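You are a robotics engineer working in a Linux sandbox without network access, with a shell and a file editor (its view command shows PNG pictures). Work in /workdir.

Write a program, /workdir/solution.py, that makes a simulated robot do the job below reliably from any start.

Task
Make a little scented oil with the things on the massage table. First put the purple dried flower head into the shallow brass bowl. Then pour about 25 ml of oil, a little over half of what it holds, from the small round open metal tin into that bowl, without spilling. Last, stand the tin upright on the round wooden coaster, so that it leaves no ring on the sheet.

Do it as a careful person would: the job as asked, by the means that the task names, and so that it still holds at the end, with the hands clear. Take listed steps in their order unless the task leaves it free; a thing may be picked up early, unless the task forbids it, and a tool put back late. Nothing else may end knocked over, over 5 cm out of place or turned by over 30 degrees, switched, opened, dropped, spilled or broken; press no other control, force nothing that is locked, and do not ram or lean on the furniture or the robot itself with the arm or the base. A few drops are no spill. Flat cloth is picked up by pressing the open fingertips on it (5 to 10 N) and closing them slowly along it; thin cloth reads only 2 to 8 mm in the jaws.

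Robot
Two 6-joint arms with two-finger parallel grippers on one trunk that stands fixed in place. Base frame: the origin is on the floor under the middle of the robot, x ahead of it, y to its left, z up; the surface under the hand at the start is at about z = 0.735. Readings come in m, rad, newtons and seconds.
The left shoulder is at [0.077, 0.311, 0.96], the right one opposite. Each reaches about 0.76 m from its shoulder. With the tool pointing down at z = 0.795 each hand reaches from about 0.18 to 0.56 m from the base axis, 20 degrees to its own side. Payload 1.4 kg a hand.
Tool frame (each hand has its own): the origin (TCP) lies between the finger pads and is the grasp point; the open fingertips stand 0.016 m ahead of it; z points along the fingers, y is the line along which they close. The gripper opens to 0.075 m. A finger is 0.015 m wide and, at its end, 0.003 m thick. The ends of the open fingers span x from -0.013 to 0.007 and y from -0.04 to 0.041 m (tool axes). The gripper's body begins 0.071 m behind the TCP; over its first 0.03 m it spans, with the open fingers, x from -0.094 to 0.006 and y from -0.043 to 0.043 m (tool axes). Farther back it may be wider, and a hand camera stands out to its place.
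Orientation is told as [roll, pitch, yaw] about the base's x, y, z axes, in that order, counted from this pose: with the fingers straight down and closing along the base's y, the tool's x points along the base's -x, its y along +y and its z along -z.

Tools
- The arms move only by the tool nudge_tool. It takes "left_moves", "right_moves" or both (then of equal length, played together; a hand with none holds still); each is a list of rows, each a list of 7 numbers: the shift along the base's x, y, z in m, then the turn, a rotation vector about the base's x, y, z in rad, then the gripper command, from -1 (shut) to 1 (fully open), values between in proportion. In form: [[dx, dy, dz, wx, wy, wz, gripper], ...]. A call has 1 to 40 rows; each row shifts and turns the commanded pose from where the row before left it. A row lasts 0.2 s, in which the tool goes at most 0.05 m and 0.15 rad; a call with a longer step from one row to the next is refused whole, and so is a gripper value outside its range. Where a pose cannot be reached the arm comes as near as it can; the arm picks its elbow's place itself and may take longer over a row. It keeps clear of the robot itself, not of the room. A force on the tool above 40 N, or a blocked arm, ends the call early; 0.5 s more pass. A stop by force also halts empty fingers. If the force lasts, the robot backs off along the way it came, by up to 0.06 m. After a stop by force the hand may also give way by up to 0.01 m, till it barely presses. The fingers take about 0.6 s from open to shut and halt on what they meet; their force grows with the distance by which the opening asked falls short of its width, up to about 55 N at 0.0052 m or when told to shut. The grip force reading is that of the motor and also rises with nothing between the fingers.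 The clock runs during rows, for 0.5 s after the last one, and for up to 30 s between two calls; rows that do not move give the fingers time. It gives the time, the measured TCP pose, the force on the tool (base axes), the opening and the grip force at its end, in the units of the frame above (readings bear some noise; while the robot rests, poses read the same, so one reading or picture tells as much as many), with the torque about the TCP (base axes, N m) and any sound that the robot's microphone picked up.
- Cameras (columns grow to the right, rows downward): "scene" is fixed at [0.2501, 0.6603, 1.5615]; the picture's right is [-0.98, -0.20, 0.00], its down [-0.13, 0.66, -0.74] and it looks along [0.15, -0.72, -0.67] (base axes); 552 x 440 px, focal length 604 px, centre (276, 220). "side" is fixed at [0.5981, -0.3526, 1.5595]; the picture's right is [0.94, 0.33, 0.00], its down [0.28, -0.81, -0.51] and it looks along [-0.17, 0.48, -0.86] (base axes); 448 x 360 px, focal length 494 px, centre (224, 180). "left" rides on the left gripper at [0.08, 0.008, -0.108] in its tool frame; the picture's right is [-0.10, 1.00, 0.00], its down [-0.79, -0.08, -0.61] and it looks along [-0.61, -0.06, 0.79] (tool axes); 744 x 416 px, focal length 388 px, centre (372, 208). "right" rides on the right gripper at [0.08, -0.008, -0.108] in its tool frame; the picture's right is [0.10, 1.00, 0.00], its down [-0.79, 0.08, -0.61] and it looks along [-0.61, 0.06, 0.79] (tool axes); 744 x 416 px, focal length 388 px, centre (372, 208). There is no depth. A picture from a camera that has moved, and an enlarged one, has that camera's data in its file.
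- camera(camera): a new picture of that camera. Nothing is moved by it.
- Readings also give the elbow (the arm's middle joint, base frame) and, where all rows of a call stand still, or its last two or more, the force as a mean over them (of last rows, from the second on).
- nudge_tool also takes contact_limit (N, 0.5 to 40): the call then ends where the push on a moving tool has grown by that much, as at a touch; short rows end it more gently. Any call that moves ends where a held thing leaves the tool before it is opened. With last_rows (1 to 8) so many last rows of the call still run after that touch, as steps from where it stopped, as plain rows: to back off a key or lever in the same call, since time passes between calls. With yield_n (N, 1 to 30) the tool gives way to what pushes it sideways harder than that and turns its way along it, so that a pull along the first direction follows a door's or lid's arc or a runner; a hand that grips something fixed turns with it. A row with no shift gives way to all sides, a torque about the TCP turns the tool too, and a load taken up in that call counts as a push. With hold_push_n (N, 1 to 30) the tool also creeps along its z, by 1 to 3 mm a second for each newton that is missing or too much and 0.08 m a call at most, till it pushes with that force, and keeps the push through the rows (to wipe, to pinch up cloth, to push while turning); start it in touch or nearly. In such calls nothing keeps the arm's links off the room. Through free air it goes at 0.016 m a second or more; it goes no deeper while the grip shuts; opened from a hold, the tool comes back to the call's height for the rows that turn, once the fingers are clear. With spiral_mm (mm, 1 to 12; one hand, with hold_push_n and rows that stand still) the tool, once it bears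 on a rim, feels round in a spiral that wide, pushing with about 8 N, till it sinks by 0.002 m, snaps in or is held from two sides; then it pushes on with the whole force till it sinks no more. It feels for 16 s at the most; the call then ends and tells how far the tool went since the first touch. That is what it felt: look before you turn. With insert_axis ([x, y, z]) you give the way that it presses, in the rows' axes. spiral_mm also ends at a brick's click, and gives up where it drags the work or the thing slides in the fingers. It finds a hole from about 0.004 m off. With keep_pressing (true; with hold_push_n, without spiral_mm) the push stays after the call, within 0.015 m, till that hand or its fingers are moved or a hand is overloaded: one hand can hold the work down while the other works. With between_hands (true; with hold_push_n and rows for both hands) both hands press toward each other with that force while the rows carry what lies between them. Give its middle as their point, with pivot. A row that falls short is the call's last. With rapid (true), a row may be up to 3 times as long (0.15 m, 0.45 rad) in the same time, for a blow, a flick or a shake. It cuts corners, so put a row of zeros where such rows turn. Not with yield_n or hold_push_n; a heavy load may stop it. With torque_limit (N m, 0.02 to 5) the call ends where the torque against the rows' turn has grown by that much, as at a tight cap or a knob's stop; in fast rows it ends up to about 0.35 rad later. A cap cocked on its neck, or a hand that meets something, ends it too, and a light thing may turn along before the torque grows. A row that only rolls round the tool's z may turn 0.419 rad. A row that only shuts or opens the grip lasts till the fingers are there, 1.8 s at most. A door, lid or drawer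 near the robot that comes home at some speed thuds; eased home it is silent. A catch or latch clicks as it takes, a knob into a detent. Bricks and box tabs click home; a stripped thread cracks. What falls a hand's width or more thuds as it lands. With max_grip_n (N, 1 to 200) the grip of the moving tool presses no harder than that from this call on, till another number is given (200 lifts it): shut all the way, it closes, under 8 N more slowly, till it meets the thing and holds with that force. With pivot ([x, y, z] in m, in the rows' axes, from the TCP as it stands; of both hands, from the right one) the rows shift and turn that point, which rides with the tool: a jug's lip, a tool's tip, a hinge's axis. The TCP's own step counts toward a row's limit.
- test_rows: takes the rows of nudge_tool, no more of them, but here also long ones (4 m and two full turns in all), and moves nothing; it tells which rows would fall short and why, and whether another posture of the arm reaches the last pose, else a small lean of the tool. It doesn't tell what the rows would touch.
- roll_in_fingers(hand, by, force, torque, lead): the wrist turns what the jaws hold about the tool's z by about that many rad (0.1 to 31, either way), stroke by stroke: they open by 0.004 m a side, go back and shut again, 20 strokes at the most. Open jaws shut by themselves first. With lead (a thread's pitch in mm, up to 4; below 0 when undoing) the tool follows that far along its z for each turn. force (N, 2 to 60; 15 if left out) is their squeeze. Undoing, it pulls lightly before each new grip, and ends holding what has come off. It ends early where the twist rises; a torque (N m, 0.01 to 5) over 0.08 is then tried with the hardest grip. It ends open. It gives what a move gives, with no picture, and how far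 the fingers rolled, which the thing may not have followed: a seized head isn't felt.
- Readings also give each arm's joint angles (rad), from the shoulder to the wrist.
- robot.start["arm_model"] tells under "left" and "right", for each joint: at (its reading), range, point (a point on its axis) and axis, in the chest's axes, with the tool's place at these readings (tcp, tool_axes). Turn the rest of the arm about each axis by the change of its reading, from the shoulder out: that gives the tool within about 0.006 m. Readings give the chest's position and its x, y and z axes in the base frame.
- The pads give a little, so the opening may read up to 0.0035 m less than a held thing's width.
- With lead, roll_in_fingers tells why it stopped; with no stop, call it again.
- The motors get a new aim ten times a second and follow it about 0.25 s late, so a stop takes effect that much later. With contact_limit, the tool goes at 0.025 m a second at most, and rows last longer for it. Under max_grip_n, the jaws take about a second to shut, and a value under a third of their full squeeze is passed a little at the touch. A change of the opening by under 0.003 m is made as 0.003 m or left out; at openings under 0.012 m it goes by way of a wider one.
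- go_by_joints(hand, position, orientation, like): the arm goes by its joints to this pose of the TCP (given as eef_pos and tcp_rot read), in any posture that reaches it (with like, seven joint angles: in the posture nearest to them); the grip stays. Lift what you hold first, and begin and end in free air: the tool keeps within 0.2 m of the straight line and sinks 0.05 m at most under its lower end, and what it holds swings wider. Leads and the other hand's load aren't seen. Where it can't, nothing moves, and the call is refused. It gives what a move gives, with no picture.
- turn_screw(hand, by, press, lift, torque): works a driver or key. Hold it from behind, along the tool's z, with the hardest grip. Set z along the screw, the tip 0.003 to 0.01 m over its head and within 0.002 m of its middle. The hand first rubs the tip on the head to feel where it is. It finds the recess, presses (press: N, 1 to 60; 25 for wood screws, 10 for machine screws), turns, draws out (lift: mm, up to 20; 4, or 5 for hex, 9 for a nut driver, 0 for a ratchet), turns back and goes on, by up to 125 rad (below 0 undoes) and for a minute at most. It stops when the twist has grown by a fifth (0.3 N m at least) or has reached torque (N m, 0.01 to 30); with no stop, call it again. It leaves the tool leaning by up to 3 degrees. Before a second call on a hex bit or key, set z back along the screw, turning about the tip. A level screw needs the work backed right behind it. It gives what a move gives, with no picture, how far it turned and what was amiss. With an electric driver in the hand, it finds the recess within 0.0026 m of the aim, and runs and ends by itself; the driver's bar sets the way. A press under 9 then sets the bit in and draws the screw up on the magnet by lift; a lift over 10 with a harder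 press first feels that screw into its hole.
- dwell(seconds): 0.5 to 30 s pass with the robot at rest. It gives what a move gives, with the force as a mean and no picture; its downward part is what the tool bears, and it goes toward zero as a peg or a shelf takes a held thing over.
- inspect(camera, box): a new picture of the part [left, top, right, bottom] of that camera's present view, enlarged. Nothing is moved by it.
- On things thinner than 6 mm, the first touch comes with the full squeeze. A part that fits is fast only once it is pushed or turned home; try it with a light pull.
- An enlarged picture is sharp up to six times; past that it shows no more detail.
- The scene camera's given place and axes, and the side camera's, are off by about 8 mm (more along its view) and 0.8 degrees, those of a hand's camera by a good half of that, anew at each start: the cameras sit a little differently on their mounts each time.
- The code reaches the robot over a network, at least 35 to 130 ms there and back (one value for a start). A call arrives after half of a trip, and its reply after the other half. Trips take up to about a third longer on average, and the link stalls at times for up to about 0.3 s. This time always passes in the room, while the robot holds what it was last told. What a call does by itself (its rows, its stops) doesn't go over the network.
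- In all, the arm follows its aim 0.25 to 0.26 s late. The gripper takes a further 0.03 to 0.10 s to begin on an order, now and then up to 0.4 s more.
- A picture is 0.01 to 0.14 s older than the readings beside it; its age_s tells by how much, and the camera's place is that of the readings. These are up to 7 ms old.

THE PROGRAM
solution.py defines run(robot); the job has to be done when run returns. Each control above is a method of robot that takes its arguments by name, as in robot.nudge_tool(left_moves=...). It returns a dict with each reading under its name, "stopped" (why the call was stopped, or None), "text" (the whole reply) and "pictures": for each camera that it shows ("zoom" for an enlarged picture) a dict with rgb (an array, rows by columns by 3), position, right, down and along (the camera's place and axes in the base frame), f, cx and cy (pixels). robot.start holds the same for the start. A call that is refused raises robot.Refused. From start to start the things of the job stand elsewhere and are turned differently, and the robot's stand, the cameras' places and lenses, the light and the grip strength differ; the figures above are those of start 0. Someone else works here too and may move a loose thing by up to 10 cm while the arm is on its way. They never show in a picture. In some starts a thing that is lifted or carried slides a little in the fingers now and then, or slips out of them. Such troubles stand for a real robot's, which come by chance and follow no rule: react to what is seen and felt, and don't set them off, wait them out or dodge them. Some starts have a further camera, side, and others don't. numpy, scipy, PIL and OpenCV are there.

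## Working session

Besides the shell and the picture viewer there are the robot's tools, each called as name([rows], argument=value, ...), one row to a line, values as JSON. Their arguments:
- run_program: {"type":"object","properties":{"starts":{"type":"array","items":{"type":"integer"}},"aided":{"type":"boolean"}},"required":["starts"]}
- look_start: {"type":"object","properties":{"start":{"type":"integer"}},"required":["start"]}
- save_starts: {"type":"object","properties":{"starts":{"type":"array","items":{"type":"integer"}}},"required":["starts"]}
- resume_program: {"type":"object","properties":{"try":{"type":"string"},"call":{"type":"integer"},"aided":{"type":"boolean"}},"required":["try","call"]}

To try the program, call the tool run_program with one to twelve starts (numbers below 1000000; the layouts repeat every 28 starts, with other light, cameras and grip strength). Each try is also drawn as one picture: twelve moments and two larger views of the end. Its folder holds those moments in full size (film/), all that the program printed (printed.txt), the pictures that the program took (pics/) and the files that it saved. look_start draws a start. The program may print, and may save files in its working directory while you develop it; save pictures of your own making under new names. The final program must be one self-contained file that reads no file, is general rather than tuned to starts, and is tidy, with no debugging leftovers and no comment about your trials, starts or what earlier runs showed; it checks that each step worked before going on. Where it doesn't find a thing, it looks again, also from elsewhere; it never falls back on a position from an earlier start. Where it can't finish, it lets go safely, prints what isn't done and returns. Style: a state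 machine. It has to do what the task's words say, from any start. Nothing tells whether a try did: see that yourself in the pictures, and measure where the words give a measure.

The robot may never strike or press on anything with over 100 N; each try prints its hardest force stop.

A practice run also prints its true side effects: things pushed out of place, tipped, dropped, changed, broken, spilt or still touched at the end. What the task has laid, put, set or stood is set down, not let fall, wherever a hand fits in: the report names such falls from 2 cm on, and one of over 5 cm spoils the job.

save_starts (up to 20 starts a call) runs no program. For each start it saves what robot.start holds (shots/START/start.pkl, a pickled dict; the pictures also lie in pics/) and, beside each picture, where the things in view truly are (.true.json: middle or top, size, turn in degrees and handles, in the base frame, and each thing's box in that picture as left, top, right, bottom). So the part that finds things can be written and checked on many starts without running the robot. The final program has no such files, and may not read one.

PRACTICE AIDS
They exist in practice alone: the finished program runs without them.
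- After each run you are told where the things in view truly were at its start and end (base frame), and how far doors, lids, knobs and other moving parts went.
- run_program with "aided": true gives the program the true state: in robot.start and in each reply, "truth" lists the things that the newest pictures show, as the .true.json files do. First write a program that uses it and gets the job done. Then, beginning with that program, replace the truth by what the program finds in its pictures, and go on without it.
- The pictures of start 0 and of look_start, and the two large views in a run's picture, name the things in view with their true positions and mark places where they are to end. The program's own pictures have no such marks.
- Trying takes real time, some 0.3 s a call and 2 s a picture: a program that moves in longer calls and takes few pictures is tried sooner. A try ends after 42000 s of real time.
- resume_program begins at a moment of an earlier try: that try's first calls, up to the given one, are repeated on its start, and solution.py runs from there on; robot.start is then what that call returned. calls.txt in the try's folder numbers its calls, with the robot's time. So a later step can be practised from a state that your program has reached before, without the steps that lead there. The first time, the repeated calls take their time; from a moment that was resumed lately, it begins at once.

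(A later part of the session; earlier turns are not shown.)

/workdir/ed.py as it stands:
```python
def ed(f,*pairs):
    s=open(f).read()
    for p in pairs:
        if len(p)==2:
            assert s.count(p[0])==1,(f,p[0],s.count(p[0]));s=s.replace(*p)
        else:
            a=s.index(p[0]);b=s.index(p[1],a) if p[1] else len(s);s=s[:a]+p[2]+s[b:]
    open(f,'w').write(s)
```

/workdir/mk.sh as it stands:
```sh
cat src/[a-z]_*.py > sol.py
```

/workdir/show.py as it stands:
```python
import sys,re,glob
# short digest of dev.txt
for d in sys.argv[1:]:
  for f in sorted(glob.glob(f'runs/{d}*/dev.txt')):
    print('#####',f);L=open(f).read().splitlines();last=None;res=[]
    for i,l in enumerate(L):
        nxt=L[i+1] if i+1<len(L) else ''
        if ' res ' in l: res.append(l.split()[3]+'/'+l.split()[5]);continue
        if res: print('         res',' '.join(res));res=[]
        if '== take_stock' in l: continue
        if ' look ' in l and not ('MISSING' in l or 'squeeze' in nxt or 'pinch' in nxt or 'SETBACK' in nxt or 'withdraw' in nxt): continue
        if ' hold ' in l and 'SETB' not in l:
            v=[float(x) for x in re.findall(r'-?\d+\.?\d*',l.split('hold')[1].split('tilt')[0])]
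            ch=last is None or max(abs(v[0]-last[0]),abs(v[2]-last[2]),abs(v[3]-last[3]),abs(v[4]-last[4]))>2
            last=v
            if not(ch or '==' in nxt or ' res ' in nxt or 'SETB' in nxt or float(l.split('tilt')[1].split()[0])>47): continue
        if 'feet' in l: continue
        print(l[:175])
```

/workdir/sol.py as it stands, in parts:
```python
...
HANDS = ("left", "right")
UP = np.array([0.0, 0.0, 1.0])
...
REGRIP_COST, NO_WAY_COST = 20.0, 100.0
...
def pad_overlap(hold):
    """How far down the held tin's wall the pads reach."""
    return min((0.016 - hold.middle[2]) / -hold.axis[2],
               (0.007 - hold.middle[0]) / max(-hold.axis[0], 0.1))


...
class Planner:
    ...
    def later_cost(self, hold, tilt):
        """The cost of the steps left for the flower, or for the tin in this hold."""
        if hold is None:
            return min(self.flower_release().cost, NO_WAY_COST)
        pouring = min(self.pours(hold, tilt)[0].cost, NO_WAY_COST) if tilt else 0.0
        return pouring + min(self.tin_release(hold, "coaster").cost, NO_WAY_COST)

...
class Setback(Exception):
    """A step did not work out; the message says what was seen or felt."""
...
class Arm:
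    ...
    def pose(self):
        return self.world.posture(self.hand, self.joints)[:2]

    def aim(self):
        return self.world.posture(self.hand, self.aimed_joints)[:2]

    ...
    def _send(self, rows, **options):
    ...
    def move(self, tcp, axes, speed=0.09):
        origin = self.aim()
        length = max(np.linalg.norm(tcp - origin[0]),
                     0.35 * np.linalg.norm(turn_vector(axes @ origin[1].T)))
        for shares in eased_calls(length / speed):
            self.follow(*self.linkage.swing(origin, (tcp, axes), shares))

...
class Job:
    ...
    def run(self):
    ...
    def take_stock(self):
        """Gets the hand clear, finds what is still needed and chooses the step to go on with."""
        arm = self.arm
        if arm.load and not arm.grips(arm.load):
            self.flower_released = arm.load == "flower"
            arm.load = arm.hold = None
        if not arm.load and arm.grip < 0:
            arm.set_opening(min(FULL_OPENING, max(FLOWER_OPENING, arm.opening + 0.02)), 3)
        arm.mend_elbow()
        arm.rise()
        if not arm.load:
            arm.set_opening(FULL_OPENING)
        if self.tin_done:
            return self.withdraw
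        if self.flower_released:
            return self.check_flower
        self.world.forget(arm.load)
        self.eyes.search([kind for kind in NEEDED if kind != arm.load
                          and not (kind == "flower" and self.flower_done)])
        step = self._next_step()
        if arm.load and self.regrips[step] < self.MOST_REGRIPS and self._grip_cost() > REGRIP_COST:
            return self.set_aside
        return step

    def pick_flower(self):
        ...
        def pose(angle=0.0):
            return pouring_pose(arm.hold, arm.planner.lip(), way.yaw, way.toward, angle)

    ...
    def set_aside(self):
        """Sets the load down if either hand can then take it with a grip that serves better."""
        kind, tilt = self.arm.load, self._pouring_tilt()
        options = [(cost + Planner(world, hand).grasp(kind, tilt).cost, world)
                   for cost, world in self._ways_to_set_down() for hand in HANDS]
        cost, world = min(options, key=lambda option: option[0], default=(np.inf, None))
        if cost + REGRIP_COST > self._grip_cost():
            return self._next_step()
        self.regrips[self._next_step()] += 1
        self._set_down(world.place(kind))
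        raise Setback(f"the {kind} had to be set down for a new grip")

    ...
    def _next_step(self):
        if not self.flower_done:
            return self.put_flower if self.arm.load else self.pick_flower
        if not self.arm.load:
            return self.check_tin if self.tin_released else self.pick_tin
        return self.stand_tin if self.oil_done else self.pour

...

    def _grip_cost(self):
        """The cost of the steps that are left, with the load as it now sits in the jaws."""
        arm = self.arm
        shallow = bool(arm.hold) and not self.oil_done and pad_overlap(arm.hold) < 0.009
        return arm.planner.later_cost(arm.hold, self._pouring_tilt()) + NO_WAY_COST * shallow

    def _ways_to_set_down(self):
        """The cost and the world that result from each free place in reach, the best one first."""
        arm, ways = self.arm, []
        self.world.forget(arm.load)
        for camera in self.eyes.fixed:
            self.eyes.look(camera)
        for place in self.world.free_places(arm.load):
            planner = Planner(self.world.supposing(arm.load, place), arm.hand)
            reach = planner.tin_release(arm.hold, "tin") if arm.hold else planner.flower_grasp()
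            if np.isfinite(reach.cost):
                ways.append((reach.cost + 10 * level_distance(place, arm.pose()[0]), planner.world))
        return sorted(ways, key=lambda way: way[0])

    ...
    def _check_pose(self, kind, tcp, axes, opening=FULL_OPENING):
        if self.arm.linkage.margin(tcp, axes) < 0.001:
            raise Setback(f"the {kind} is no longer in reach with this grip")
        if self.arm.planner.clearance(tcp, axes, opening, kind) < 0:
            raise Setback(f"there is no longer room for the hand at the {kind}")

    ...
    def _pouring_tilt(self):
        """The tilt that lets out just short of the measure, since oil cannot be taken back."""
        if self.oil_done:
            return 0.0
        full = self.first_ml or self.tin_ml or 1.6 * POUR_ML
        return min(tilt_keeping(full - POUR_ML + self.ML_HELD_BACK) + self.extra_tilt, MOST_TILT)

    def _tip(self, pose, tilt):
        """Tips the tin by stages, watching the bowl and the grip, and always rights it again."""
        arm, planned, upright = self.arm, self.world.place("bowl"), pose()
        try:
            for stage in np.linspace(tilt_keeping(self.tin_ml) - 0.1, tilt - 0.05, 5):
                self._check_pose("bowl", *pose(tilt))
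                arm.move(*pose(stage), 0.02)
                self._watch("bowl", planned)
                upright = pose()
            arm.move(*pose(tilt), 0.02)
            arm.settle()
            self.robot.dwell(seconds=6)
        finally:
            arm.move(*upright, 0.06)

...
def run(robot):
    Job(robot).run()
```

run_program(starts=[29,30,31,32,33,34], aided=true)

```text
start 29: the program ran to its end; ended at 329 s after 247 calls; force stops 0; side effects: none; picture: runs/061_start29/film.png
truly, at the start (base frame, m): dried flower head middle [0.421, -0.067, 0.745], turned -43.0 degrees; singing bowl middle [0.479, -0.342, 0.761], turned 108.0 degrees; empty balm tin middle [0.524, -0.496, 0.748], turned 119.0 degrees; wooden coaster middle [0.658, -0.33, 0.744], turned 112.0 degrees; neck pillow middle [0.36, 0.76, 0.841]; knee bolster middle [0.55, 0.7, 0.85]
truly, at the end (base frame, m): dried flower head middle [0.481, -0.344, 0.749], turned -87.0 degrees; singing bowl middle [0.479, -0.342, 0.761], turned 108.0 degrees; empty balm tin middle [0.659, -0.332, 0.766], turned 105.0 degrees; wooden coaster middle [0.658, -0.33, 0.744], turned 113.0 degrees; neck pillow middle [0.36, 0.76, 0.841]; knee bolster middle [0.55, 0.7, 0.85]
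truly, parts that move: cradle clamp lever turns from 0 (shut) to 80 (open) degrees: 0 at the start, 0 to 0 on the way, 0 at the end; face cradle turns from -15 (shut) to 20 (open) degrees: 0 at the start, 0 to 0 on the way, 0 at the end
Done (about 24 ml poured)

start 30: the program ran to its end; ended at 301 s after 235 calls; force stops 0; side effects: none; picture: runs/061_start30/film.png
truly, at the start (base frame, m): dried flower head middle [0.48, 0.075, 0.745], turned 37.0 degrees; singing bowl middle [0.486, -0.123, 0.761], turned 25.0 degrees; empty balm tin middle [0.584, -0.345, 0.748], turned -30.0 degrees; wooden coaster middle [0.624, -0.1, 0.744], turned -56.0 degrees; neck pillow middle [0.36, 0.81, 0.841]; knee bolster middle [0.55, 0.75, 0.85]
truly, at the end (base frame, m): dried flower head middle [0.487, -0.123, 0.749], turned 19.0 degrees; singing bowl middle [0.486, -0.123, 0.761], turned 25.0 degrees; empty balm tin middle [0.623, -0.1, 0.766], turned -5.0 degrees; wooden coaster middle [0.624, -0.1, 0.744], turned -56.0 degrees; neck pillow middle [0.36, 0.81, 0.841]; knee bolster middle [0.55, 0.75, 0.85]
Done (about 24 ml poured)

start 31: the program ran to its end; ended at 353 s after 247 calls; force stops 0; side effects: none; picture: runs/061_start31/film.png
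truly, at the start (base frame, m): dried flower head middle [0.462, 0.238, 0.745], turned 156.0 degrees; singing bowl middle [0.477, 0.069, 0.761], turned -66.0 degrees; empty balm tin middle [0.484, -0.28, 0.748], turned -96.0 degrees; wooden coaster middle [0.695, -0.154, 0.744], turned -115.0 degrees; knee bolster middle [0.45, 0.75, 0.85]; neck pillow middle [0.26, 0.81, 0.841]
truly, at the end (base frame, m): dried flower head middle [0.493, 0.05, 0.751], turned -143.0 degrees; singing bowl middle [0.477, 0.069, 0.761], turned -66.0 degrees; empty balm tin middle [0.694, -0.153, 0.766], turned -86.0 degrees; wooden coaster middle [0.695, -0.154, 0.744], turned -115.0 degrees; neck pillow middle [0.26, 0.81, 0.841]; knee bolster middle [0.45, 0.75, 0.85]; cradle clamp lever middle [0.382, -0.75, 0.653], turned to 0.0 degrees (shut 0.0, open 80.0)
truly, parts that move: cradle clamp lever turns from 0 (shut) to 80 (open) degrees: 0 at the start, 0 to 0 on the way, 0 at the end
Done (about 24 ml poured)

start 32: the program ran to its end; ended at 368 s after 265 calls; force stops 0; side effects: none; picture: runs/061_start32/film.png
truly, at the start (base frame, m): dried flower head middle [0.359, 0.226, 0.745], turned 51.0 degrees; singing bowl middle [0.383, -0.017, 0.761], turned 162.0 degrees; empty balm tin middle [0.356, -0.191, 0.748], turned -146.0 degrees; wooden coaster middle [0.489, -0.225, 0.744], turned 61.0 degrees; howlite stone middle [0.479, 0.15, 0.746], turned 0.0 degrees
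truly, at the end (base frame, m): dried flower head middle [0.447, -0.081, 0.75], turned 33.0 degrees; singing bowl middle [0.436, -0.076, 0.761], turned 162.0 degrees; empty balm tin middle [0.488, -0.225, 0.766], turned -161.0 degrees; wooden coaster middle [0.489, -0.225, 0.744], turned 61.0 degrees; neck pillow middle [0.31, 0.76, 0.841]; knee bolster middle [0.5, 0.7, 0.85]
put_flower: the bowl is not where it was
Done (about 24 ml poured)

start 33: the program ran to its end; ended at 327 s after 232 calls; force stops 0; side effects: none; picture: runs/061_start33/film.png
truly, at the start (base frame, m): dried flower head middle [0.479, 0.097, 0.745], turned 175.0 degrees; singing bowl middle [0.367, -0.016, 0.761], turned -15.0 degrees; empty balm tin middle [0.384, -0.183, 0.748], turned -121.0 degrees; wooden coaster middle [0.612, -0.153, 0.744], turned -61.0 degrees; neck pillow middle [0.31, 0.76, 0.841]; knee bolster middle [0.5, 0.7, 0.85]; howlite stone middle [0.487, 0.15, 0.746], turned 0.0 degrees
truly, at the end (base frame, m): dried flower head middle [0.387, -0.029, 0.749], turned -112.0 degrees; singing bowl middle [0.367, -0.016, 0.761], turned -15.0 degrees; empty balm tin middle [0.613, -0.154, 0.766], turned -125.0 degrees; wooden coaster middle [0.612, -0.153, 0.744], turned -61.0 degrees; neck pillow middle [0.31, 0.76, 0.841]; knee bolster middle [0.5, 0.7, 0.85]
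Done (about 24 ml poured)

start 34: the program ran to its end; ended at 327 s after 240 calls; force stops 0; side effects: none; picture: runs/061_start34/film.png
truly, at the start (base frame, m): dried flower head middle [0.622, 0.15, 0.745], turned -24.0 degrees; singing bowl middle [0.525, 0.082, 0.761], turned 73.0 degrees; empty balm tin middle [0.426, -0.016, 0.748], turned -8.0 degrees; wooden coaster middle [0.489, -0.149, 0.744], turned 75.0 degrees
truly, at the end (base frame, m): dried flower head middle [0.59, 0.019, 0.749], turned -39.0 degrees; singing bowl middle [0.588, 0.019, 0.761], turned 69.0 degrees; empty balm tin middle [0.489, -0.149, 0.766], turned -14.0 degrees; wooden coaster middle [0.489, -0.149, 0.744], turned 75.0 degrees; face cushion middle [0.15, -0.714, 0.723]; face cradle middle [0.158, -0.705, 0.677], turned to 0.0 degrees (shut -15.0, open 20.0)
truly, parts that move: face cradle turns from -15 (shut) to 20 (open) degrees: 0 at the start, 0 to 0 on the way, 0 at the end
Done (about 24 ml poured)
```

```bash
cd /workdir && python3 show.py 061 | cut -c1-150
```

```text
##### runs/061_start29/dev.txt
  4     2 == pick_flower
 44    62 look right t[-9.2  2.2] b[-8.9  2.4] c[-9.1  2.8] F[-10.1   3.7] z0.6 [410. -65. 755.]  
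 49    67    pinch 0.026 0.13
 54    72    pinch 0.0241 1.2
 57    76    pinch 0.0241 1.03
 62    84    pinch 0.0241 1.0
 62    84 == put_flower
 66    94    pinch 0.0241 0.87
 73    94 look right T[-10.    1.9] B[-9.5  2.1] C[-9.8  2.3] z0.4 [ 466. -338.  837.] [31.] 
 85   108    pinch 0.0241 1.0
 87   108 look right T[-9.6  2.1] B[-9.1  2.1] C[-9.4  2.5] z0.2 [ 466. -341.  810.] [31.] 
 99   121    pinch 0.0241 0.77
101   121 look right T[-9.5  2. ] B[-9.   2.1] c[-9.3  2.5] z0.4 [ 466. -338.  770.] [31.] 
107   128    pinch 0.0241 0.57
111   134 == check_flower
114   135 == pick_tin
158   195 look right T[-9.5  2.4] b[-9.   2.4] c[-9.4  2.8] z0.7 [ 509. -495.  757.] [31.] 
160   199    squeeze 6 0.0582 6.1
162   202    squeeze 20 0.0577 17.2
165   206    hold [-8.   0.2 -2.3] [29.7 -0.1] tilt 1.1 ml 17 [31.] ov 21 (1, array([-9.1,  1.8,  0.9])) 0.0577 16.6
165   206 == pour
165   206    way [ 0.9 -0.6 -0.3]
191   239    hold [-6.6  0.1  5.1] [33.8  0.2] tilt 27.8 ml 17 [31.] ov 13 (28, array([-8.6,  2.9,  1. ])) 0.0566 17.1
197   247    hold [-6.9  0.   7.7] [34.1  0.1] tilt 41.0 ml 17 [31.] ov 10 (41, array([-9.1,  2.7,  1.5])) 0.0566 17.1
200   252    hold [-6.9  0.   7.7] [34.2  0.2] tilt 49.2 ml 17 [31.] ov 10 (49, array([-9.7,  3.1,  0.9])) 0.0566 16.7
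207   272    hold [-7.   0.1  7.9] [34.   0.2] tilt 0.3 ml 0 [] ov 10 (0, array([-9.3,  2.4,  0.3])) 0.0566 16.8
208   274 == stand_tin
228   294    hold [-7.1  0.1  8. ] [34.   0.2] tilt 0.3 ml 0 [] ov 10 (0, array([-9.5,  3.8,  0. ])) 0.0566 17.1
         res 789.1/1.6 786.9/2.0 786.9/2.0 783.1/1.3 783.1/2.1 783.7/1.9 783.8/1.7
237   305    down [ 639.7 -328.8  782.3] [ 638.1 -327.   783.7] [-0.2, 0.7, -0.1]
240   310 == check_tin
246   323 look right T[-7.  3.] b[-8.4  2.4] c[-8.7  2.5] z1.1 [ 579. -334.  842.] [6.3] 
246   323 == withdraw
247   329 ml 30.801889685383173 6.501416119918482 52.4853423965281 0.0
##### runs/061_start30/dev.txt
  5     2 == pick_flower
 35    49 look right t[ 5.5 -0.6] b[ 5.9 -1.4] c[ 5.5 -1. ] F[ 3.8 -1.4] z0.2 [480.  71. 756.]  
 40    54    pinch 0.0258 0.03
 45    60    pinch 0.0241 0.07
 50    65    pinch 0.0221 1.5
 53    68    pinch 0.0221 1.23
 58    76    pinch 0.0221 1.4
 58    76 == put_flower
 62    84    pinch 0.0221 1.4
 67    84 look right t[ 5.3 -1.2] B[ 5.6 -2.1] C[ 5.4 -2. ] z0.3 [ 488. -124.  836.]  
 73    92    pinch 0.0221 1.13
 74    92 look right t[ 5.  -1.4] B[ 5.3 -2.3] C[ 5.2 -2.4] z0.4 [ 490. -126.  809.]  
 83   103    pinch 0.0221 0.87
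 84   103 look right t[ 4.8 -1.5] B[ 5.1 -2.4] c[ 5.1 -2.4] z0.4 [ 489. -126.  772.]  
 90   109    pinch 0.0221 1.4
 94   115 == check_flower
 96   116 == pick_tin
141   166 look right T[ 2.8 -0.2] b[ 3.7 -0.7] c[ 3.3 -0.9] z-0.1 [ 581. -344.  754.] [30.8] 
143   170    squeeze 6 0.0595 6.8
144   171    squeeze 20 0.0592 20.4
147   175    hold [-8.5  0.1 -2.8] [32.   0.1] tilt 0.9 ml 15 [30.8] ov 22 (1, array([ 2.7, -0.5, -0.2])) 0.0592 20.6
147   175 == pour
147   175    way [ 1.1 -0.8 -0.3]
182   220    hold [-8.3  0.2 -3. ] [32.3  0.1] tilt 49.0 ml 15 [30.8] ov 23 (48, array([2.6, 0.3, 0.4])) 0.0592 20.2
189   240    hold [-8.3  0.2 -3. ] [32.1  0.1] tilt 0.6 ml 0 [] ov 22 (0, array([ 3.3, -0.8,  0.1])) 0.0592 20.6
190   243 == stand_tin
217   268    hold [-8.2  0.2 -3. ] [32.3  0.1] tilt 0.1 ml 0 [] ov 22 (0, array([ 3.6, -0.1,  0.2])) 0.0592 20.4
         res 775.3/0.6 774.1/1.7 773.5/1.1 773.1/1.7 773.1/1.3 773.1/1.6
225   277    down [ 621.8 -101.9  773.1] [ 622.5 -102.9  773.1] [0.9, 0.1, -0.7]
228   283 == check_tin
234   293 look right T[3.  0.7] b[ 3.9 -0.8] c[ 3.4 -0.9] z-0.1 [ 560. -131.  842.] [6.3] 
234   293 == withdraw
235   300 ml 30.801889685383173 6.501416119918482 52.4853423965281 0.0
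##### runs/061_start31/dev.txt
  3     1 == pick_flower
 34    56 look left t[-5.3  1.6] b[-5.4  0.2] c[-5.4  2.1] F[-5.7  1.9] z-1.1 [454. 240. 752.]  
 39    61    pinch 0.0259 0.1
 44    66    pinch 0.0239 0.13
 49    71    pinch 0.0221 0.57
 51    73    ODD {'stopped in row 1 (left hand)': 'the held thing left the tool; the commanded pose is now the measured one'} stopped in row 1 (left h
 54    76    pinch 0.0212 0.9
 56    79    ODD {'stopped in row 1 (left hand)': 'the held thing left the tool; the commanded pose is now the measured one'} stopped in row 1 (left h
 59    82    pinch 0.0205 1.73
 62    85    pinch 0.0205 1.4
 67    93    pinch 0.0205 1.83
 67    93 == put_flower
 71   102    pinch 0.0205 1.57
 76   102 look left T[-5.4  1.8] B[-5.2  0.7] c[-4.9  2.3] z-1.4 [469.  73. 839.] [29.] 
 82   110    pinch 0.0205 1.63
 84   110 look left t[-5.4  1.8] B[-5.2  0.7] c[-4.9  2.3] z-1.4 [469.  71. 806.]  
 96   123    pinch 0.0205 1.87
 97   123 look left t[-5.2  1.9] B[-5.   0.8] c[-4.8  2.4] z-1.2 [467.  71. 767.]  
104   131    pinch 0.0205 1.53
109   138 == check_flower
112   139 == pick_tin
150   207 look right t[-5.3 -2.2] b[-5.5 -1.8] C[-4.8 -0.8] z-0.7 [ 474. -282.  753.]  
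152   211    squeeze 6 0.059 10.0
153   212    squeeze 20 0.0587 19.2
156   217    hold [-9.  -0.2 -1.9] [44.  -0.2] tilt 2.1 ml 10 [29.2] ov 23 (2, array([-5.8, -2.4, -0.6])) 0.0587 18.8
156   217 == pour
156   217    way [1.5 0.6 0.6]
199   272    hold [-9.3  0.1 -1.4] [43.9 -0.2] tilt 49.8 ml 10 [29.2] ov 23 (50, array([-4.7, -1.9, -1.6])) 0.0587 18.5
209   295    hold [-8.9 -0.2 -2.1] [44.1 -0.1] tilt 1.5 ml 0 [] ov 23 (1, array([-5.1, -3.1, -0.9])) 0.0587 18.7
210   298 == stand_tin
231   321    hold [-8.8 -0.1 -2.2] [44.1 -0. ] tilt 0.3 ml 0 [] ov 23 (0, array([-5.6, -1.8, -0. ])) 0.0587 18.8
         res 771.1/1.6 770.0/1.8 771.4/2.0 770.8/1.8
237   329    down [ 684.4 -155.9  770.8] [ 685.2 -155.8  770.7] [-2.0, 0.1, 2.4]
240   334 == check_tin
246   345 look right T[-3.8 -0.5] b[-5.6 -1.3] c[-4.7 -1.1] z-0.4 [ 615. -140.  843.] [5.7] 
246   345 == withdraw
247   353 ml 30.801889685383173 6.501416119918482 52.4853423965281 0.0
##### runs/061_start32/dev.txt
  5     2 == pick_flower
 12    25    DETOUR [396.1 245.3 864.2]
 39    60 look left t[-1.4 -0.3] b[-1.3 -0.8] c[-1.1  0.4] F[-3.8 -0.7] z-0.4 [353. 226. 753.]  
 44    65    pinch 0.0262 0.77
 49    71    pinch 0.0254 0.47
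 51    74    ODD {'stopped in row 1 (left hand)': 'the held thing left the tool; the commanded pose is now the measured one'} stopped in row 1 (left h
 54    77    pinch 0.0246 0.77
 56    79    ODD {'stopped in row 1 (left hand)': 'the held thing left the tool; the commanded pose is now the measured one'} stopped in row 1 (left h
 59    83    pinch 0.0238 1.67
 62    86    pinch 0.0238 1.8
 67    94    pinch 0.0238 1.67
 67    94 == put_flower
 71   104    pinch 0.0238 1.93
 77   104 look left T[-2.3  1. ] B[-1.9  0.9] c[-2.1  1.7] z-0.4 [383. -13. 838.] [30.8] 
 77   104 SETBACK put_flower the bowl is not where it was
 80   109    pinch 0.0238 1.5
 80   109 == put_flower
 84   115    pinch 0.0238 1.53
 89   115 look left T[-2.1  0.9] B[-1.3  0.7] C[-1.9  1.6] z-0.4 [433. -72. 841.] [30.6] 
 96   125    pinch 0.0238 1.47
 98   125 look left T[-2.1  0.8] B[-1.3  0.7] c[-1.9  1.5] z-0.5 [432. -73. 807.] [30.8] 
103   133    pinch 0.0238 1.47
105   133 look left T[-2.1  0.8] B[-1.3  0.7] c[-1.9  1.6] z-0.4 [433. -73. 770.] [31.] 
109   139    pinch 0.0238 1.47
114   145 == check_flower
117   146 == pick_tin
122   166 look right T[1.3 1.5] B[1.5 1.7] c[1.6 2.8] z-2.1 [ 543. -324.  851.] [31.] MISSING {'coaster'}
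168   224 look right T[-6.9 -0.4] b[-5.9 -0.5] C[-6.8 -0.2] z0.3 [ 347. -194.  756.] [30.8] 
170   228    squeeze 6 0.0583 8.2
171   229    squeeze 20 0.0581 16.2
174   234    hold [-5.7  0.1 -4.3] [11.  -0.1] tilt 4.1 ml 27 [31.3] ov 21 (4, array([-6.1, -0. ,  0.5])) 0.0567 16.2
174   234 == pour
174   234    way [0.9 0.  3.1]
187   248    hold [-4.5  0.1  1.6] [12.   0.2] tilt 1.3 ml 29 [31.3] ov 15 (2, array([-6.1, -0.4, -0.3])) 0.0567 16.3
201   264    hold [-3.3  0.1  5.6] [13.8  0.4] tilt 11.2 ml 30 [31.] ov 11 (11, array([-6.3, -1.7, -0.1])) 0.0567 16.4
213   283    hold [-3.3  0.1  5.6] [13.9  0.4] tilt 48.6 ml 30 [31.] ov 11 (49, array([-6.1, -3.4, -1.8])) 0.0567 16.0
223   306    hold [-3.4  0.1  5.7] [13.7  0.5] tilt 0.4 ml 1 [6.1] ov 11 (1, array([-6.6,  1.1,  0.8])) 0.0567 16.5
224   308 == stand_tin
229   313    hold [-1.9  0.   8.6] [12.4  0.1] tilt 0.3 ml 2 [0.9] ov 8 (0, array([-5.5, -1. ,  0.2])) 0.0564 16.8
245   328    hold [-1.7  0.1  8.3] [12.6  0.2] tilt 0.3 ml 4 [6.3] ov 8 (1, array([-6.7, -0.3,  0.7])) 0.0564 17.3
         res 791.1/1.8 790.7/0.9 788.3/1.2 788.3/0.7 787.9/1.3 787.1/2.1 787.1/2.7 787.1/3.0
255   340    down [ 478.  -226.7  787.5] [ 478.  -226.7  787.1] [-1.7, -0.7, 1.6]
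258   345 == check_tin
264   359 look right T[-6.3 -0.3] b[-5.8 -0.3] c[-6.8 -0.4] z0.3 [ 406. -337.  839.] [6.1] 
264   359 == withdraw
265   368 ml 30.801889685383173 6.501416119918482 52.4853423965281 0.0
##### runs/061_start33/dev.txt
  5     2 == pick_flower
 39    47 look left t[-4.7 -1. ] b[-5.2 -1.9] c[-4.3 -0.3] F[-4.8  0.5] z1.9 [476. 100. 756.]  
 44    52    pinch 0.026 0.6
 49    57    pinch 0.0252 0.9
 54    62    pinch 0.0244 0.87
 59    68    pinch 0.0235 1.53
 62    71    pinch 0.0235 1.2
 67    79    pinch 0.0235 1.23
 67    79 == put_flower
 71    89    pinch 0.0235 1.1
 77    89 look left T[-4.6 -0.9] B[-5.2 -1.9] c[-4.1 -0.3] z1.8 [360. -14. 838.] [30.8] 
 82    96    pinch 0.0235 1.2
 83    96 look left t[-4.6 -0.8] B[-5.2 -1.8] c[-4.2 -0.3] z1.7 [360. -16. 810.]  
 92   107    pinch 0.0235 1.27
 93   107 look left t[-4.7 -0.8] B[-5.2 -1.8] c[-4.2 -0.3] z1.7 [360. -16. 773.]  
 98   113    pinch 0.0235 1.23
102   118 == check_flower
104   119 == pick_tin
138   182 look right T[-3.7 -1.7] b[-4.6 -2.4] C[-3.2 -0.5] z1.7 [ 376. -186.  757.] [31.] 
140   186    squeeze 6 0.0595 6.8
141   187    squeeze 20 0.0591 20.5
144   192    hold [-7.2 -0.  -3.5] [25.4 -0. ] tilt 0.8 ml 19 [31.3] ov 22 (1, array([-3.4, -2.5,  1.8])) 0.0587 17.1
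144   192 == pour
144   192    way [1.  0.8 0.3]
174   236    hold [-7.1  0.1 -3.5] [25.5 -0.1] tilt 49.1 ml 22 [31.] ov 22 (49, array([-4.2, -3.3,  2.8])) 0.0585 17.5
181   257    hold [-8.2  0.2 -2.6] [24.5 -0.1] tilt 0.9 ml 1 [6.6] ov 20 (1, array([-3.5, -2.4,  2.3])) 0.0575 19.7
182   259 == stand_tin
209   288    hold [-8.   0.2 -2.9] [24.5  0. ] tilt 0.0 ml 4 [7.5] ov 21 (0, array([-4.2,  0.3,  3.1])) 0.0575 20.1
         res 781.5/0.8 781.7/0.6 781.6/0.5 781.6/1.3 777.6/0.5 776.5/0.4 776.5/1.6 775.5/0.4 774.5/2.5 774.6/2.7 774.9/2.9
222   302    down [ 602.8 -155.   775.2] [ 601.9 -155.6  774.9] [-1.0, -0.9, -1.1]
225   308 == check_tin
231   320 look right T[-2.5  0.3] b[-5.2 -1.6] c[-3.9 -0.3] z1.5 [ 542. -180.  844.] [6.1] 
231   320 == withdraw
232   327 ml 30.688647443892794 6.568050006441979 52.82827067642074 0.5417456300342856
##### runs/061_start34/dev.txt
  6     2 == pick_flower
 33    48 look left t[-0.4  4.4] b[-1.3  3.2] c[-1.6  4.2] F[-1.5  4.9] z1.2 [614. 156. 755.]  
 38    53    pinch 0.0261 0.1
 43    59    pinch 0.0241 0.07
 48    64    pinch 0.022 0.6
 50    67    ODD {'stopped in row 1 (left hand)': 'the held thing left the tool; the commanded pose is now the measured one'} stopped in row 1 (left h
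 53    70    pinch 0.0215 1.27
 56    74    pinch 0.0215 1.57
 61    82    pinch 0.0215 1.33
 61    82 == put_flower
 65    90    pinch 0.0215 1.23
 70    90 look left t[-0.7  4.8] B[-1.6  3.7] C[-1.8  4.6] z1.1 [584.  27. 841.]  
 78   100    pinch 0.0215 1.23
 79   100 look left t[-0.8  4.9] B[-1.6  3.6] c[-1.9  4.6] z1.1 [582.  25. 809.]  
 91   114    pinch 0.0215 1.3
 92   114 look left t[-0.7  4.7] B[-1.6  3.5] c[-1.8  4.5] z1.0 [582.  26. 770.]  
 99   122    pinch 0.0215 1.3
103   128 == check_flower
105   129 == pick_tin
149   188 look left T[-0.5  3.6] b[-1.3  2.6] C[-1.4  3.3] z1.0 [421.  -9. 756.] [31.5] 
151   192    squeeze 6 0.058 7.0
152   193    squeeze 20 0.058 15.8
155   198    hold [-9.5  0.6 -1.8] [37.1  0.1] tilt 1.6 ml 17 [31.5] ov 22 (1, array([-1.8,  2.5,  1.9])) 0.058 17.4
155   198 == pour
155   198    way [ 1.8 -0.2  2.5]
197   249    hold [-9.8  0.5 -1.2] [37.1  0.2] tilt 49.4 ml 17 [31.5] ov 22 (50, array([-0.3,  3.6,  0.9])) 0.058 15.6
206   271    hold [-9.5  0.6 -1.6] [37.1  0.2] tilt 0.1 ml 0 [] ov 22 (1, array([-0.9,  3.3,  0.9])) 0.058 16.5
207   274 == stand_tin
221   288    hold [-9.4  0.6 -1.6] [37.1  0.2] tilt 0.1 ml 0 [] ov 22 (1, array([-1.7,  3.1,  1. ])) 0.058 15.8
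         res 776.1/2.1 775.3/2.0 773.3/1.3 773.6/3.0 773.4/1.3 774.1/2.1
229   298    down [ 483.3 -142.   774.1] [ 482.5 -141.4  774. ] [-2.8, 3.8, 0.6]
232   304 == check_tin
238   315 look left T[-1.3  2.1] b[-1.1  2.5] c[-1.8  2.9] z1.0 [ 418. -127.  843.] [5.9] 
238   315 == withdraw
240   327 ml 30.801889685383173 6.501416119918482 52.4853423965281 0.0
```

View /workdir/runs/061_start31/film.png

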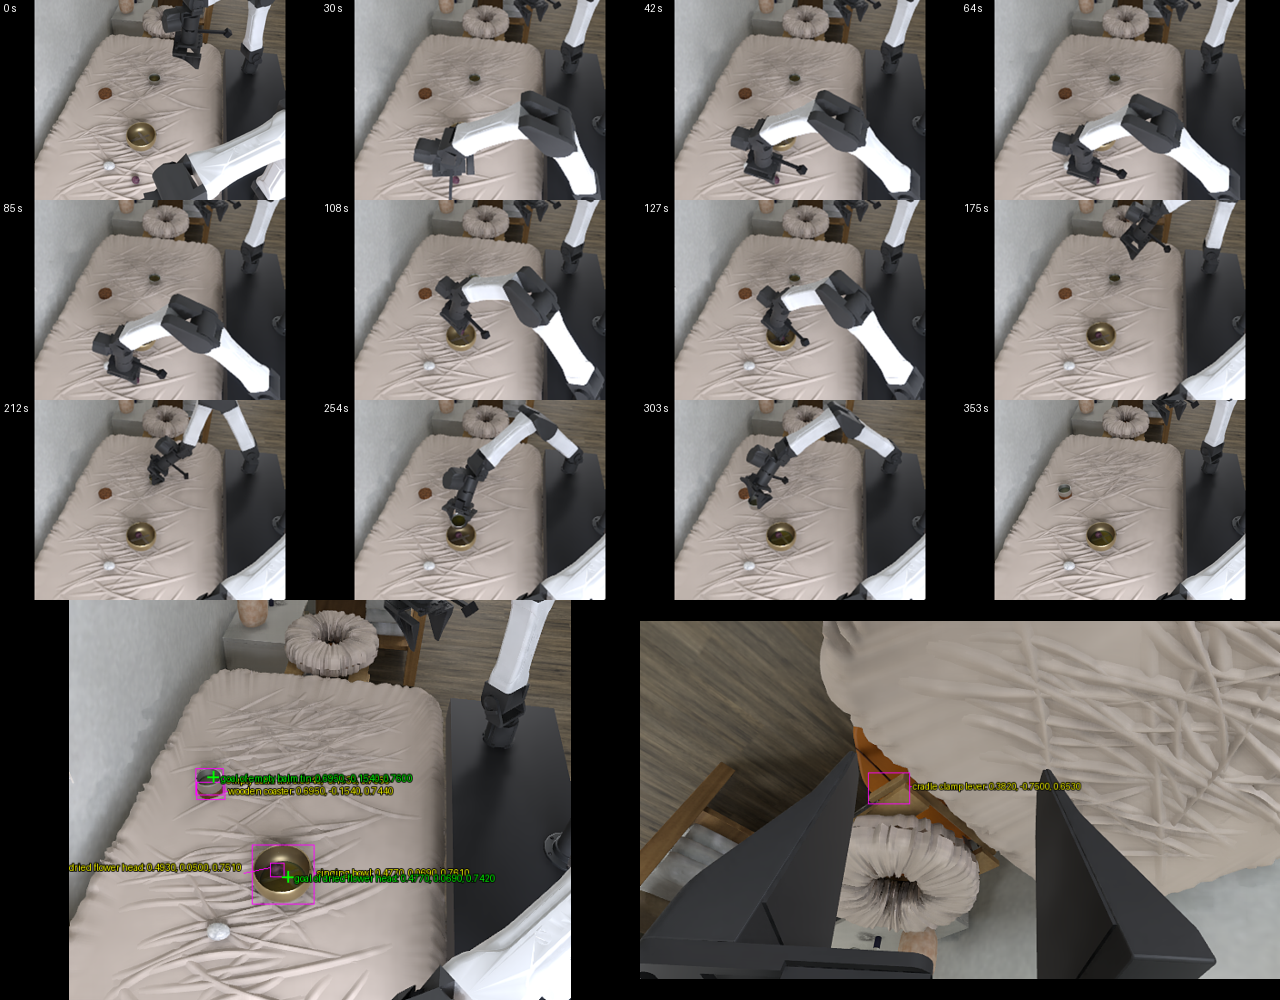

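```bash
cd /workdir && python3 - <<'E'
from ed import ed
ed('src/h_job.py',
("""        step = self._next_step()
        if arm.load and self.regrips[step] < self.MOST_REGRIPS and self._grip_cost() > REGRIP_COST:
            return self.set_aside
        return step
""","""        if arm.load and self._may_regrip() and self._grip_cost() > REGRIP_COST:
            return self.set_aside
        return self._next_step()
"""),
("""        self.regrips[self._next_step()] += 1
        self._set_down""","""        self._set_down"""),
("""        kind, tilt = self.arm.load, self._pouring_tilt()
""","""        kind, tilt = self.arm.load, self._pouring_tilt()
        self.regrips[self._next_step()] += 1
"""),
("    def _grip_cost(self):","    def _ways_to_set_down",'''    def _may_regrip(self):
        return self.regrips[self._next_step()] < self.MOST_REGRIPS

    def _has_slid(self):
        """Whether the tin sits too low in the jaws to be poured from."""
        return bool(self.arm.hold) and not self.oil_done and pad_overlap(self.arm.hold) < 0.009

    def _grip_cost(self):
        """The cost of the steps that are left, with the load as it now sits in the jaws."""
        cost = self.arm.planner.later_cost(self.arm.hold, self._pouring_tilt())
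        return cost + NO_WAY_COST * self._has_slid()

'''),
("""                self._check_pose("bowl", *pose(tilt))
""","""                if self._has_slid() and self._may_regrip():
                    raise Setback("the tin has slid too far in the jaws")
                self._check_pose("bowl", *pose(tilt))
"""))
E
cat > expS.py <<'E'
def PREPARE(R):
    R.start=dict(R.start);R.start['pictures']={k:v for k,v in R.start['pictures'].items() if k in HANDS}
def EXPERIMENT(job,R):
    orig=job.put_flower;done=[]
    def put_flower():
        if not done:
            done.append(1);a=job.arm;tcp,ax=a.aim()
            a.move(tcp-.04*UP,ax);a._send([[0]*6+[0.2]]*2);a._send([[0]*6+[a.grip]]*2);P('   DROPPED ON PURPOSE')
        return orig()
    job.put_flower=put_flower
    job.run()
E
sh mk.sh; cat sol.py dev.py expS.py > solution.py
```

```text
(no output)
```

run_program(starts=[36,59,57], aided=true)

```text
start 36: the program ran to its end; ended at 429 s after 265 calls; force stops 0; side effects: none; picture: runs/062_start36/film.png
truly, at the start (base frame, m): dried flower head middle [0.263, 0.173, 0.745], turned -64.0 degrees; singing bowl middle [0.429, -0.128, 0.761], turned -161.0 degrees; empty balm tin middle [0.271, -0.237, 0.748], turned 28.0 degrees; wooden coaster middle [0.583, -0.163, 0.744], turned 111.0 degrees; howlite stone middle [0.379, 0.15, 0.746], turned 0.0 degrees
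truly, at the end (base frame, m): dried flower head middle [0.434, -0.126, 0.749], turned -141.0 degrees; singing bowl middle [0.429, -0.128, 0.761], turned -161.0 degrees; empty balm tin middle [0.586, -0.163, 0.766], turned -46.0 degrees; wooden coaster middle [0.583, -0.163, 0.744], turned 111.0 degrees; neck pillow middle [0.31, 0.76, 0.841]; howlite stone middle [0.379, 0.15, 0.746], turned 0.0 degrees
put_flower: the jaws no longer hold the flower
check_flower: the flower does not show in the bowl
Done (about 24 ml poured)

start 59: the program ran to its end; ended at 506 s after 324 calls; force stops 0; side effects: none; picture: runs/062_start59/film.png
truly, at the start (base frame, m): dried flower head middle [0.462, 0.238, 0.745], turned 156.0 degrees; singing bowl middle [0.477, 0.069, 0.761], turned -66.0 degrees; empty balm tin middle [0.484, -0.28, 0.748], turned -96.0 degrees; wooden coaster middle [0.695, -0.154, 0.744], turned -115.0 degrees; knee bolster middle [0.45, 0.75, 0.85]; neck pillow middle [0.26, 0.81, 0.841]
truly, at the end (base frame, m): dried flower head middle [0.479, 0.066, 0.749], turned 127.0 degrees; singing bowl middle [0.477, 0.069, 0.761], turned -66.0 degrees; empty balm tin middle [0.694, -0.153, 0.766], turned -92.0 degrees; wooden coaster middle [0.695, -0.154, 0.744], turned -115.0 degrees; neck pillow middle [0.26, 0.81, 0.841]; knee bolster middle [0.45, 0.75, 0.85]; cradle clamp lever middle [0.382, -0.75, 0.653], turned to 0.0 degrees (shut 0.0, open 80.0)
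truly, parts that move: ribbon fringe turns from 0 (shut) to 70 (open) degrees: -0 at the start, -0 to -0 on the way, -0 at the end; cradle clamp lever turns from 0 (shut) to 80 (open) degrees: 0 at the start, 0 to 0 on the way, 0 at the end
put_flower: the jaws no longer hold the flower
check_flower: the flower does not show in the bowl
Done (about 24 ml poured)

start 57: the program ran to its end; ended at 461 s after 293 calls; force stops 0; side effects: none; picture: runs/062_start57/film.png
truly, at the start (base frame, m): dried flower head middle [0.421, -0.067, 0.745], turned -43.0 degrees; singing bowl middle [0.479, -0.342, 0.761], turned 108.0 degrees; empty balm tin middle [0.524, -0.496, 0.748], turned 119.0 degrees; wooden coaster middle [0.658, -0.33, 0.744], turned 112.0 degrees
truly, at the end (base frame, m): dried flower head middle [0.481, -0.343, 0.749], turned -84.0 degrees; singing bowl middle [0.479, -0.342, 0.761], turned 108.0 degrees; empty balm tin middle [0.66, -0.33, 0.766], turned 104.0 degrees; wooden coaster middle [0.658, -0.33, 0.744], turned 113.0 degrees; neck pillow middle [0.36, 0.76, 0.841]; knee bolster middle [0.55, 0.7, 0.85]
truly, parts that move: face cradle turns from -15 (shut) to 20 (open) degrees: 0 at the start, 0 to 0 on the way, 0 at the end
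put_flower: the jaws no longer hold the flower
check_flower: the flower does not show in the bowl
Done (about 24 ml poured)
```

```bash
cd /workdir && python3 show.py 062 | grep -v 'pinch' | cut -c1-150; head -30 runs/062_start36/dev.txt | cut -c1-150
```

```text
##### runs/062_start36/dev.txt
  2     1 == pick_flower
 25    48 look right t[-4.  -7.2] b[-13.2  -4.3] c[-17.3  -6.2] F[-10.7  -4.7] z-0.1 [251. 164. 754.]  
 46    74    DROPPED ON PURPOSE
 46    74 == put_flower
 52    90 SETBACK put_flower the jaws no longer hold the flower
 57    96 == check_flower
 62   100 look right t[-3.8 -7.7] B[-11.1  -7.1] C[-14.6  -9.9] z-0.2 [ 416. -137.  895.]  
 63   102 SETBACK check_flower the flower does not show in the bowl
 70   118 == pick_flower
 98   172 look right t[-12.2  -5.2] b[-10.1  -7. ] c[-12.2  -8.8] F[-8.2 -3.6] z0.8 [250. 165. 757.]  
121   199 == put_flower
127   211 look right t[-11.9  -5.5] B[-9.6 -7.2] C[-11.5  -9.3] z0.8 [ 417. -136.  840.]  
133   218 look right t[-11.3  -5.7] B[-9.1 -7.2] C[-10.7  -9.6] z0.8 [ 418. -137.  810.]  
139   226 look right t[-11.2  -5.6] B[-8.9 -7.2] C[-10.4  -9.6] z0.7 [ 417. -138.  772.]  
149   238 == check_flower
151   239 == pick_tin
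159   262    DETOUR [ 371.9 -222.4  895.8]
182   296 look right T[-8.8 -4.4] b[-6.8 -6.8] c[-6.5 -8.8] z1.3 [ 262. -244.  756.] [30.8] 
184   300    squeeze 6 0.0593 6.9
185   301    squeeze 20 0.0591 16.3
188   305    hold [-4.9  0.7 -6.1] [18.  0.] tilt 0.3 ml 10 [31.3] ov 23 (0, array([-8.9, -5. ,  1.1])) 0.0591 16.4
188   305 == pour
188   305    way [1.1 0.  3.1]
218   350    hold [-4.8  0.7 -6.2] [18.   0.1] tilt 48.3 ml 13 [31.3] ov 23 (48, array([-6.6, -8.5,  0.1])) 0.0591 16.0
229   374    hold [-4.7  0.7 -6.3] [18.   0.1] tilt 0.2 ml 1 [6.6] ov 23 (1, array([-7.7, -4.7,  0.4])) 0.0591 16.4
230   376 == stand_tin
245   391    hold [-4.5  0.7 -6.6] [18.2  0.1] tilt 0.4 ml 4 [6.6] ov 24 (1, array([-7.7, -8. ,  1.6])) 0.0591 16.2
         res 777.9/1.0 775.9/1.0 775.5/1.6 773.3/2.7 773.3/1.8 773.3/2.4 773.4/2.1
254   402    down [ 576.3 -172.5  774. ] [ 573.9 -172.5  773.3] [-3.0, -1.7, 0.6]
257   407 == check_tin
264   422 look right T[-5.4 -8.3] b[-6.7 -6.7] c[-6.9 -8.4] z1.7 [ 537. -108.  844.] [5.9] 
264   422 == withdraw
265   429 ml 31.028374168363936 6.728194572120938 51.81198094259327 0.0
##### runs/062_start57/dev.txt
 21    45 == pick_flower
 40    85 look right t[-10.9  -0.4] b[-10.3   0.5] c[-11.6   0.2] F[-12.5   2.1] z0.1 [406. -67. 755.]  
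 61   111    DROPPED ON PURPOSE
 61   111 == put_flower
 66   125 SETBACK put_flower the jaws no longer hold the flower
 71   131 == check_flower
 79   135 look right T[-11.    0.3] B[-10.2   0.5] C[-10.9   0.4] z0.3 [ 465. -342.  891.] [31.] 
 80   137 SETBACK check_flower the flower does not show in the bowl
 84   148 == pick_flower
115   201 look right t[-11.    0.3] b[-10.4   0.5] c[-11.    0.4] F[-12.5   1. ] z0.4 [409. -66. 755.]  
127   215    ODD {'stopped in row 1 (right hand)': 'the held thing left the tool; the commanded pose is now the measured one'} stopped in row 1 (right
132   220    ODD {'stopped in row 1 (right hand)': 'the held thing left the tool; the commanded pose is now the measured one'} stopped in row 1 (right
143   235 == put_flower
149   245 look right T[-11.2   0.2] B[-10.4   0.3] C[-10.9   0.2] z0.4 [ 464. -340.  835.] [31.] 
158   254 look right T[-11.    0.1] B[-10.3   0.3] c[-10.7   0.1] z0.3 [ 466. -342.  808.] [31.3] 
166   262 look right T[-10.8   0. ] B[-10.2   0.4] c[-10.3   0.1] z0.2 [ 466. -342.  772.] [31.3] 
183   280 == check_flower
186   281 == pick_tin
214   332 look right T[-9.6 -0.5] b[-9.2  0.1] c[-8.9  0.5] z0.5 [ 510. -498.  756.] [30.8] 
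216   336    squeeze 6 0.0587 6.9
217   338    squeeze 20 0.0587 16.8
220   342    hold [-8.4 -0.3 -3.5] [30.3 -0.2] tilt 1.6 ml 11 [30.8] ov 23 (1, array([-10.1,  -0. ,   1.3])) 0.0587 17.2
220   342 == pour
220   342    way [ 1.  -0.5 -0.3]
246   382    hold [-8.1 -0.2 -3.8] [30.7 -0.1] tilt 48.3 ml 11 [30.8] ov 23 (48, array([-11.5,   1. ,   2.2])) 0.0587 16.6
253   403    hold [-8.1 -0.1 -3.8] [30.4 -0.2] tilt 0.2 ml 0 [] ov 23 (0, array([-10.4,  -0.2,   1.3])) 0.0587 17.0
254   406 == stand_tin
271   424    hold [-8.1 -0.1 -3.7] [30.6 -0.2] tilt 0.3 ml 0 [] ov 23 (1, array([-9.2, -0.3, -0.2])) 0.0587 16.6
         res 777.3/1.2 776.9/1.7 777.0/2.0 774.9/2.4 775.1/0.7 773.6/2.4 772.7/1.7 771.7/3.8 771.1/4.0 771.9/1.6
283   436    down [ 644.5 -330.   771.9] [ 643.2 -329.2  771.8] [-3.1, 0.1, 0.0]
286   442 == check_tin
292   454 look right T[-8.5 -0.4] b[-9.4  0. ] c[-9.   0.5] z0.7 [ 580. -334.  843.] [6.6] 
292   454 == withdraw
293   461 ml 31.028374168363936 6.728194572120938 51.81198094259327 0.0
##### runs/062_start59/dev.txt
 15    35 == pick_flower
 44    87 look left t[-7.7  0.7] b[-10.3  -1.8] c[-13.4   2.2] F[-10.3  -0.7] z0.3 [450. 238. 754.]  
 61   106    ODD {'stopped in row 1 (left hand)': 'the held thing left the tool; the commanded pose is now the measured one'} stopped in row 1 (left h
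 66   111    ODD {'stopped in row 1 (left hand)': 'the held thing left the tool; the commanded pose is now the measured one'} stopped in row 1 (left h
 80   131    DROPPED ON PURPOSE
 80   131 == put_flower
 85   142 SETBACK put_flower the jaws no longer hold the flower
 90   148 == check_flower
 98   153 look left T[-5.7 -0.8] B[-7.1  2. ] C[-7.1  4. ] z0.7 [467.  71. 891.] [31.] 
 99   155 SETBACK check_flower the flower does not show in the bowl
103   167 == pick_flower
122   205 look left t[-5.4 -0.7] b[-7.2  2.3] c[-6.7  4.3] F[-8.4  3.4] z0.6 [451. 241. 754.]  
144   229    ODD {'stopped in row 1 (left hand)': 'the held thing left the tool; the commanded pose is now the measured one'} stopped in row 1 (left h
155   244 == put_flower
161   252 look left T[-4.8 -1.4] B[-7.   3.2] c[-6.1  5.7] z0.2 [470.  76. 841.] [31.] 
168   260 look left t[-4.8 -1.4] B[-7.1  3.3] c[-6.2  5.7] z0.2 [468.  74. 809.]  
179   272 look left t[-4.8 -1.4] B[-7.1  3.3] c[-6.2  5.7] z0.2 [467.  73. 771.]  
189   285 == check_flower
192   286 == pick_tin
229   358 look right t[-7.3 -2.7] b[-7.   0.6] C[-6.5 -0.5] z0.9 [ 471. -282.  755.]  
231   361    squeeze 6 0.0589 9.5
232   363    squeeze 20 0.0586 18.5
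235   367    hold [-9.9  0.6 -0.3] [40.9 -0. ] tilt 0.8 ml 6 [31.] ov 22 (1, array([-7. , -0.7,  0.2])) 0.0582 16.1
235   367 == pour
235   367    way [ 1.5 -0.8 -0.6]
267   415    hold [-9.6  0.4 -0.7] [41.1 -0.2] tilt 48.9 ml 6 [31.] ov 22 (48, array([-8.7,  0.6,  1.9])) 0.0582 16.7
277   438    hold [-9.8  0.6  1.2] [42.8 -0.3] tilt 2.7 ml 0 [] ov 20 (3, array([-7.1,  1. ,  0.9])) 0.0573 16.2
278   440 == stand_tin
303   468    hold [-9.6  0.4  0.9] [42.8 -0.2] tilt 0.4 ml 0 [] ov 21 (0, array([-7. ,  0.2, -0.8])) 0.0573 16.1
         res 778.2/1.1 778.6/1.4 777.0/1.9 775.6/1.8 773.3/2.2 772.8/2.6 773.1/3.9 772.5/2.4 772.1/2.4
314   481    down [ 680.  -155.6  772.8] [ 680.3 -156.5  772.1] [2.3, 0.6, -0.1]
317   486 == check_tin
323   498 look right T[-5.1  0.3] b[-6.9 -0.5] c[-7.   0.1] z0.4 [ 584. -171.  897.] [6.1] 
323   498 == withdraw
324   506 ml 31.028374168363936 6.728194572120938 51.81198094259327 0.0
  1     0 look left T[-4.9 -7.5] F[ 1.9 -5.2] z-0.1 [269.  33. 998.] [31.] 
  1     0 look right t[-5.  -7.4] B[1.4 1.6] C[ 2.3 -0.5] f[ 1.8 -5.2] z0.2 [ 299. -255.  995.]  
  1     0 == take_stock
  2     1 == pick_flower
  5    14 look right t[-6.5 -2.1] b[-4.  -8.3] c[-3.9 -9.4] F[-2.2  1.2] z-0.3 [249. 160. 847.]  
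  8    26 look right t[-6.5 -2.2] b[ -1.7 -11.4] c[ -1.7 -13.3] F[-4.1  1.1] z-0.0 [227. 107. 889.]  
 10    30 look right t[-4.4 -6.1] b[-11.3  -3.5] c[-15.1  -5.6] F[-10.5  -3.5] z0.0 [397.  18. 900.]  
 12    34 look right t[-4.2 -6.5] b[-12.7  -1.8] c[-16.8  -3.1] F[-11.6  -3.9] z0.1 [253. 164. 837.]  
 20    43 look right t[-4.2 -6.6] b[-12.4  -2.6] c[-16.3  -4.1] F[-11.1  -4. ] z-0.0 [252. 166. 779.]  
 23    46 look right t[-4.1 -6.9] b[-12.9  -3.4] c[-17.   -5.1] F[-11.   -4.4] z-0.0 [252. 166. 761.]  
 25    48 look right t[-4.  -7.2] b[-13.2  -4.3] c[-17.3  -6.2] F[-10.7  -4.7] z-0.1 [251. 164. 754.]  
 30    53    pinch 0.026 0.1
 35    59    pinch 0.0241 1.1
 38    62    pinch 0.0241 0.7
 40    66 look right t[-4.  -7.2] b[-13.2  -4.3] c[-17.3  -6.2] z-0.1 [250. 164. 831.]  
 40    66 == take_stock
 43    70    pinch 0.0241 0.6
 46    74    DROPPED ON PURPOSE
 46    74 == put_flower
 52    90    pinch 0.0241 0.07
 52    90 SETBACK put_flower the jaws no longer hold the flower
 52    90 == take_stock
 55    93    pinch 0.0241 0.1
 57    96 == check_flower
 58    96 look right t[-3.7 -7.8] B[-11.   -7.1] C[-14.6  -9.8] z-0.2 [ 412. -134.  838.]  
 60    98 look right t[-3.8 -7.7] B[-11.2  -7. ] C[-14.7  -9.7] z-0.2 [ 416. -137.  893.]  
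 62   100 look right t[-3.8 -7.7] B[-11.1  -7.1] C[-14.6  -9.9] z-0.2 [ 416. -137.  895.]  
 63   102 SETBACK check_flower the flower does not show in the bowl
 63   102 == take_stock
 67   114 look left t[-12.8  -7.2] B[-9.3 -7.1] C[-11.5  -9.4] z0.5 [319. 298. 980.]  
```

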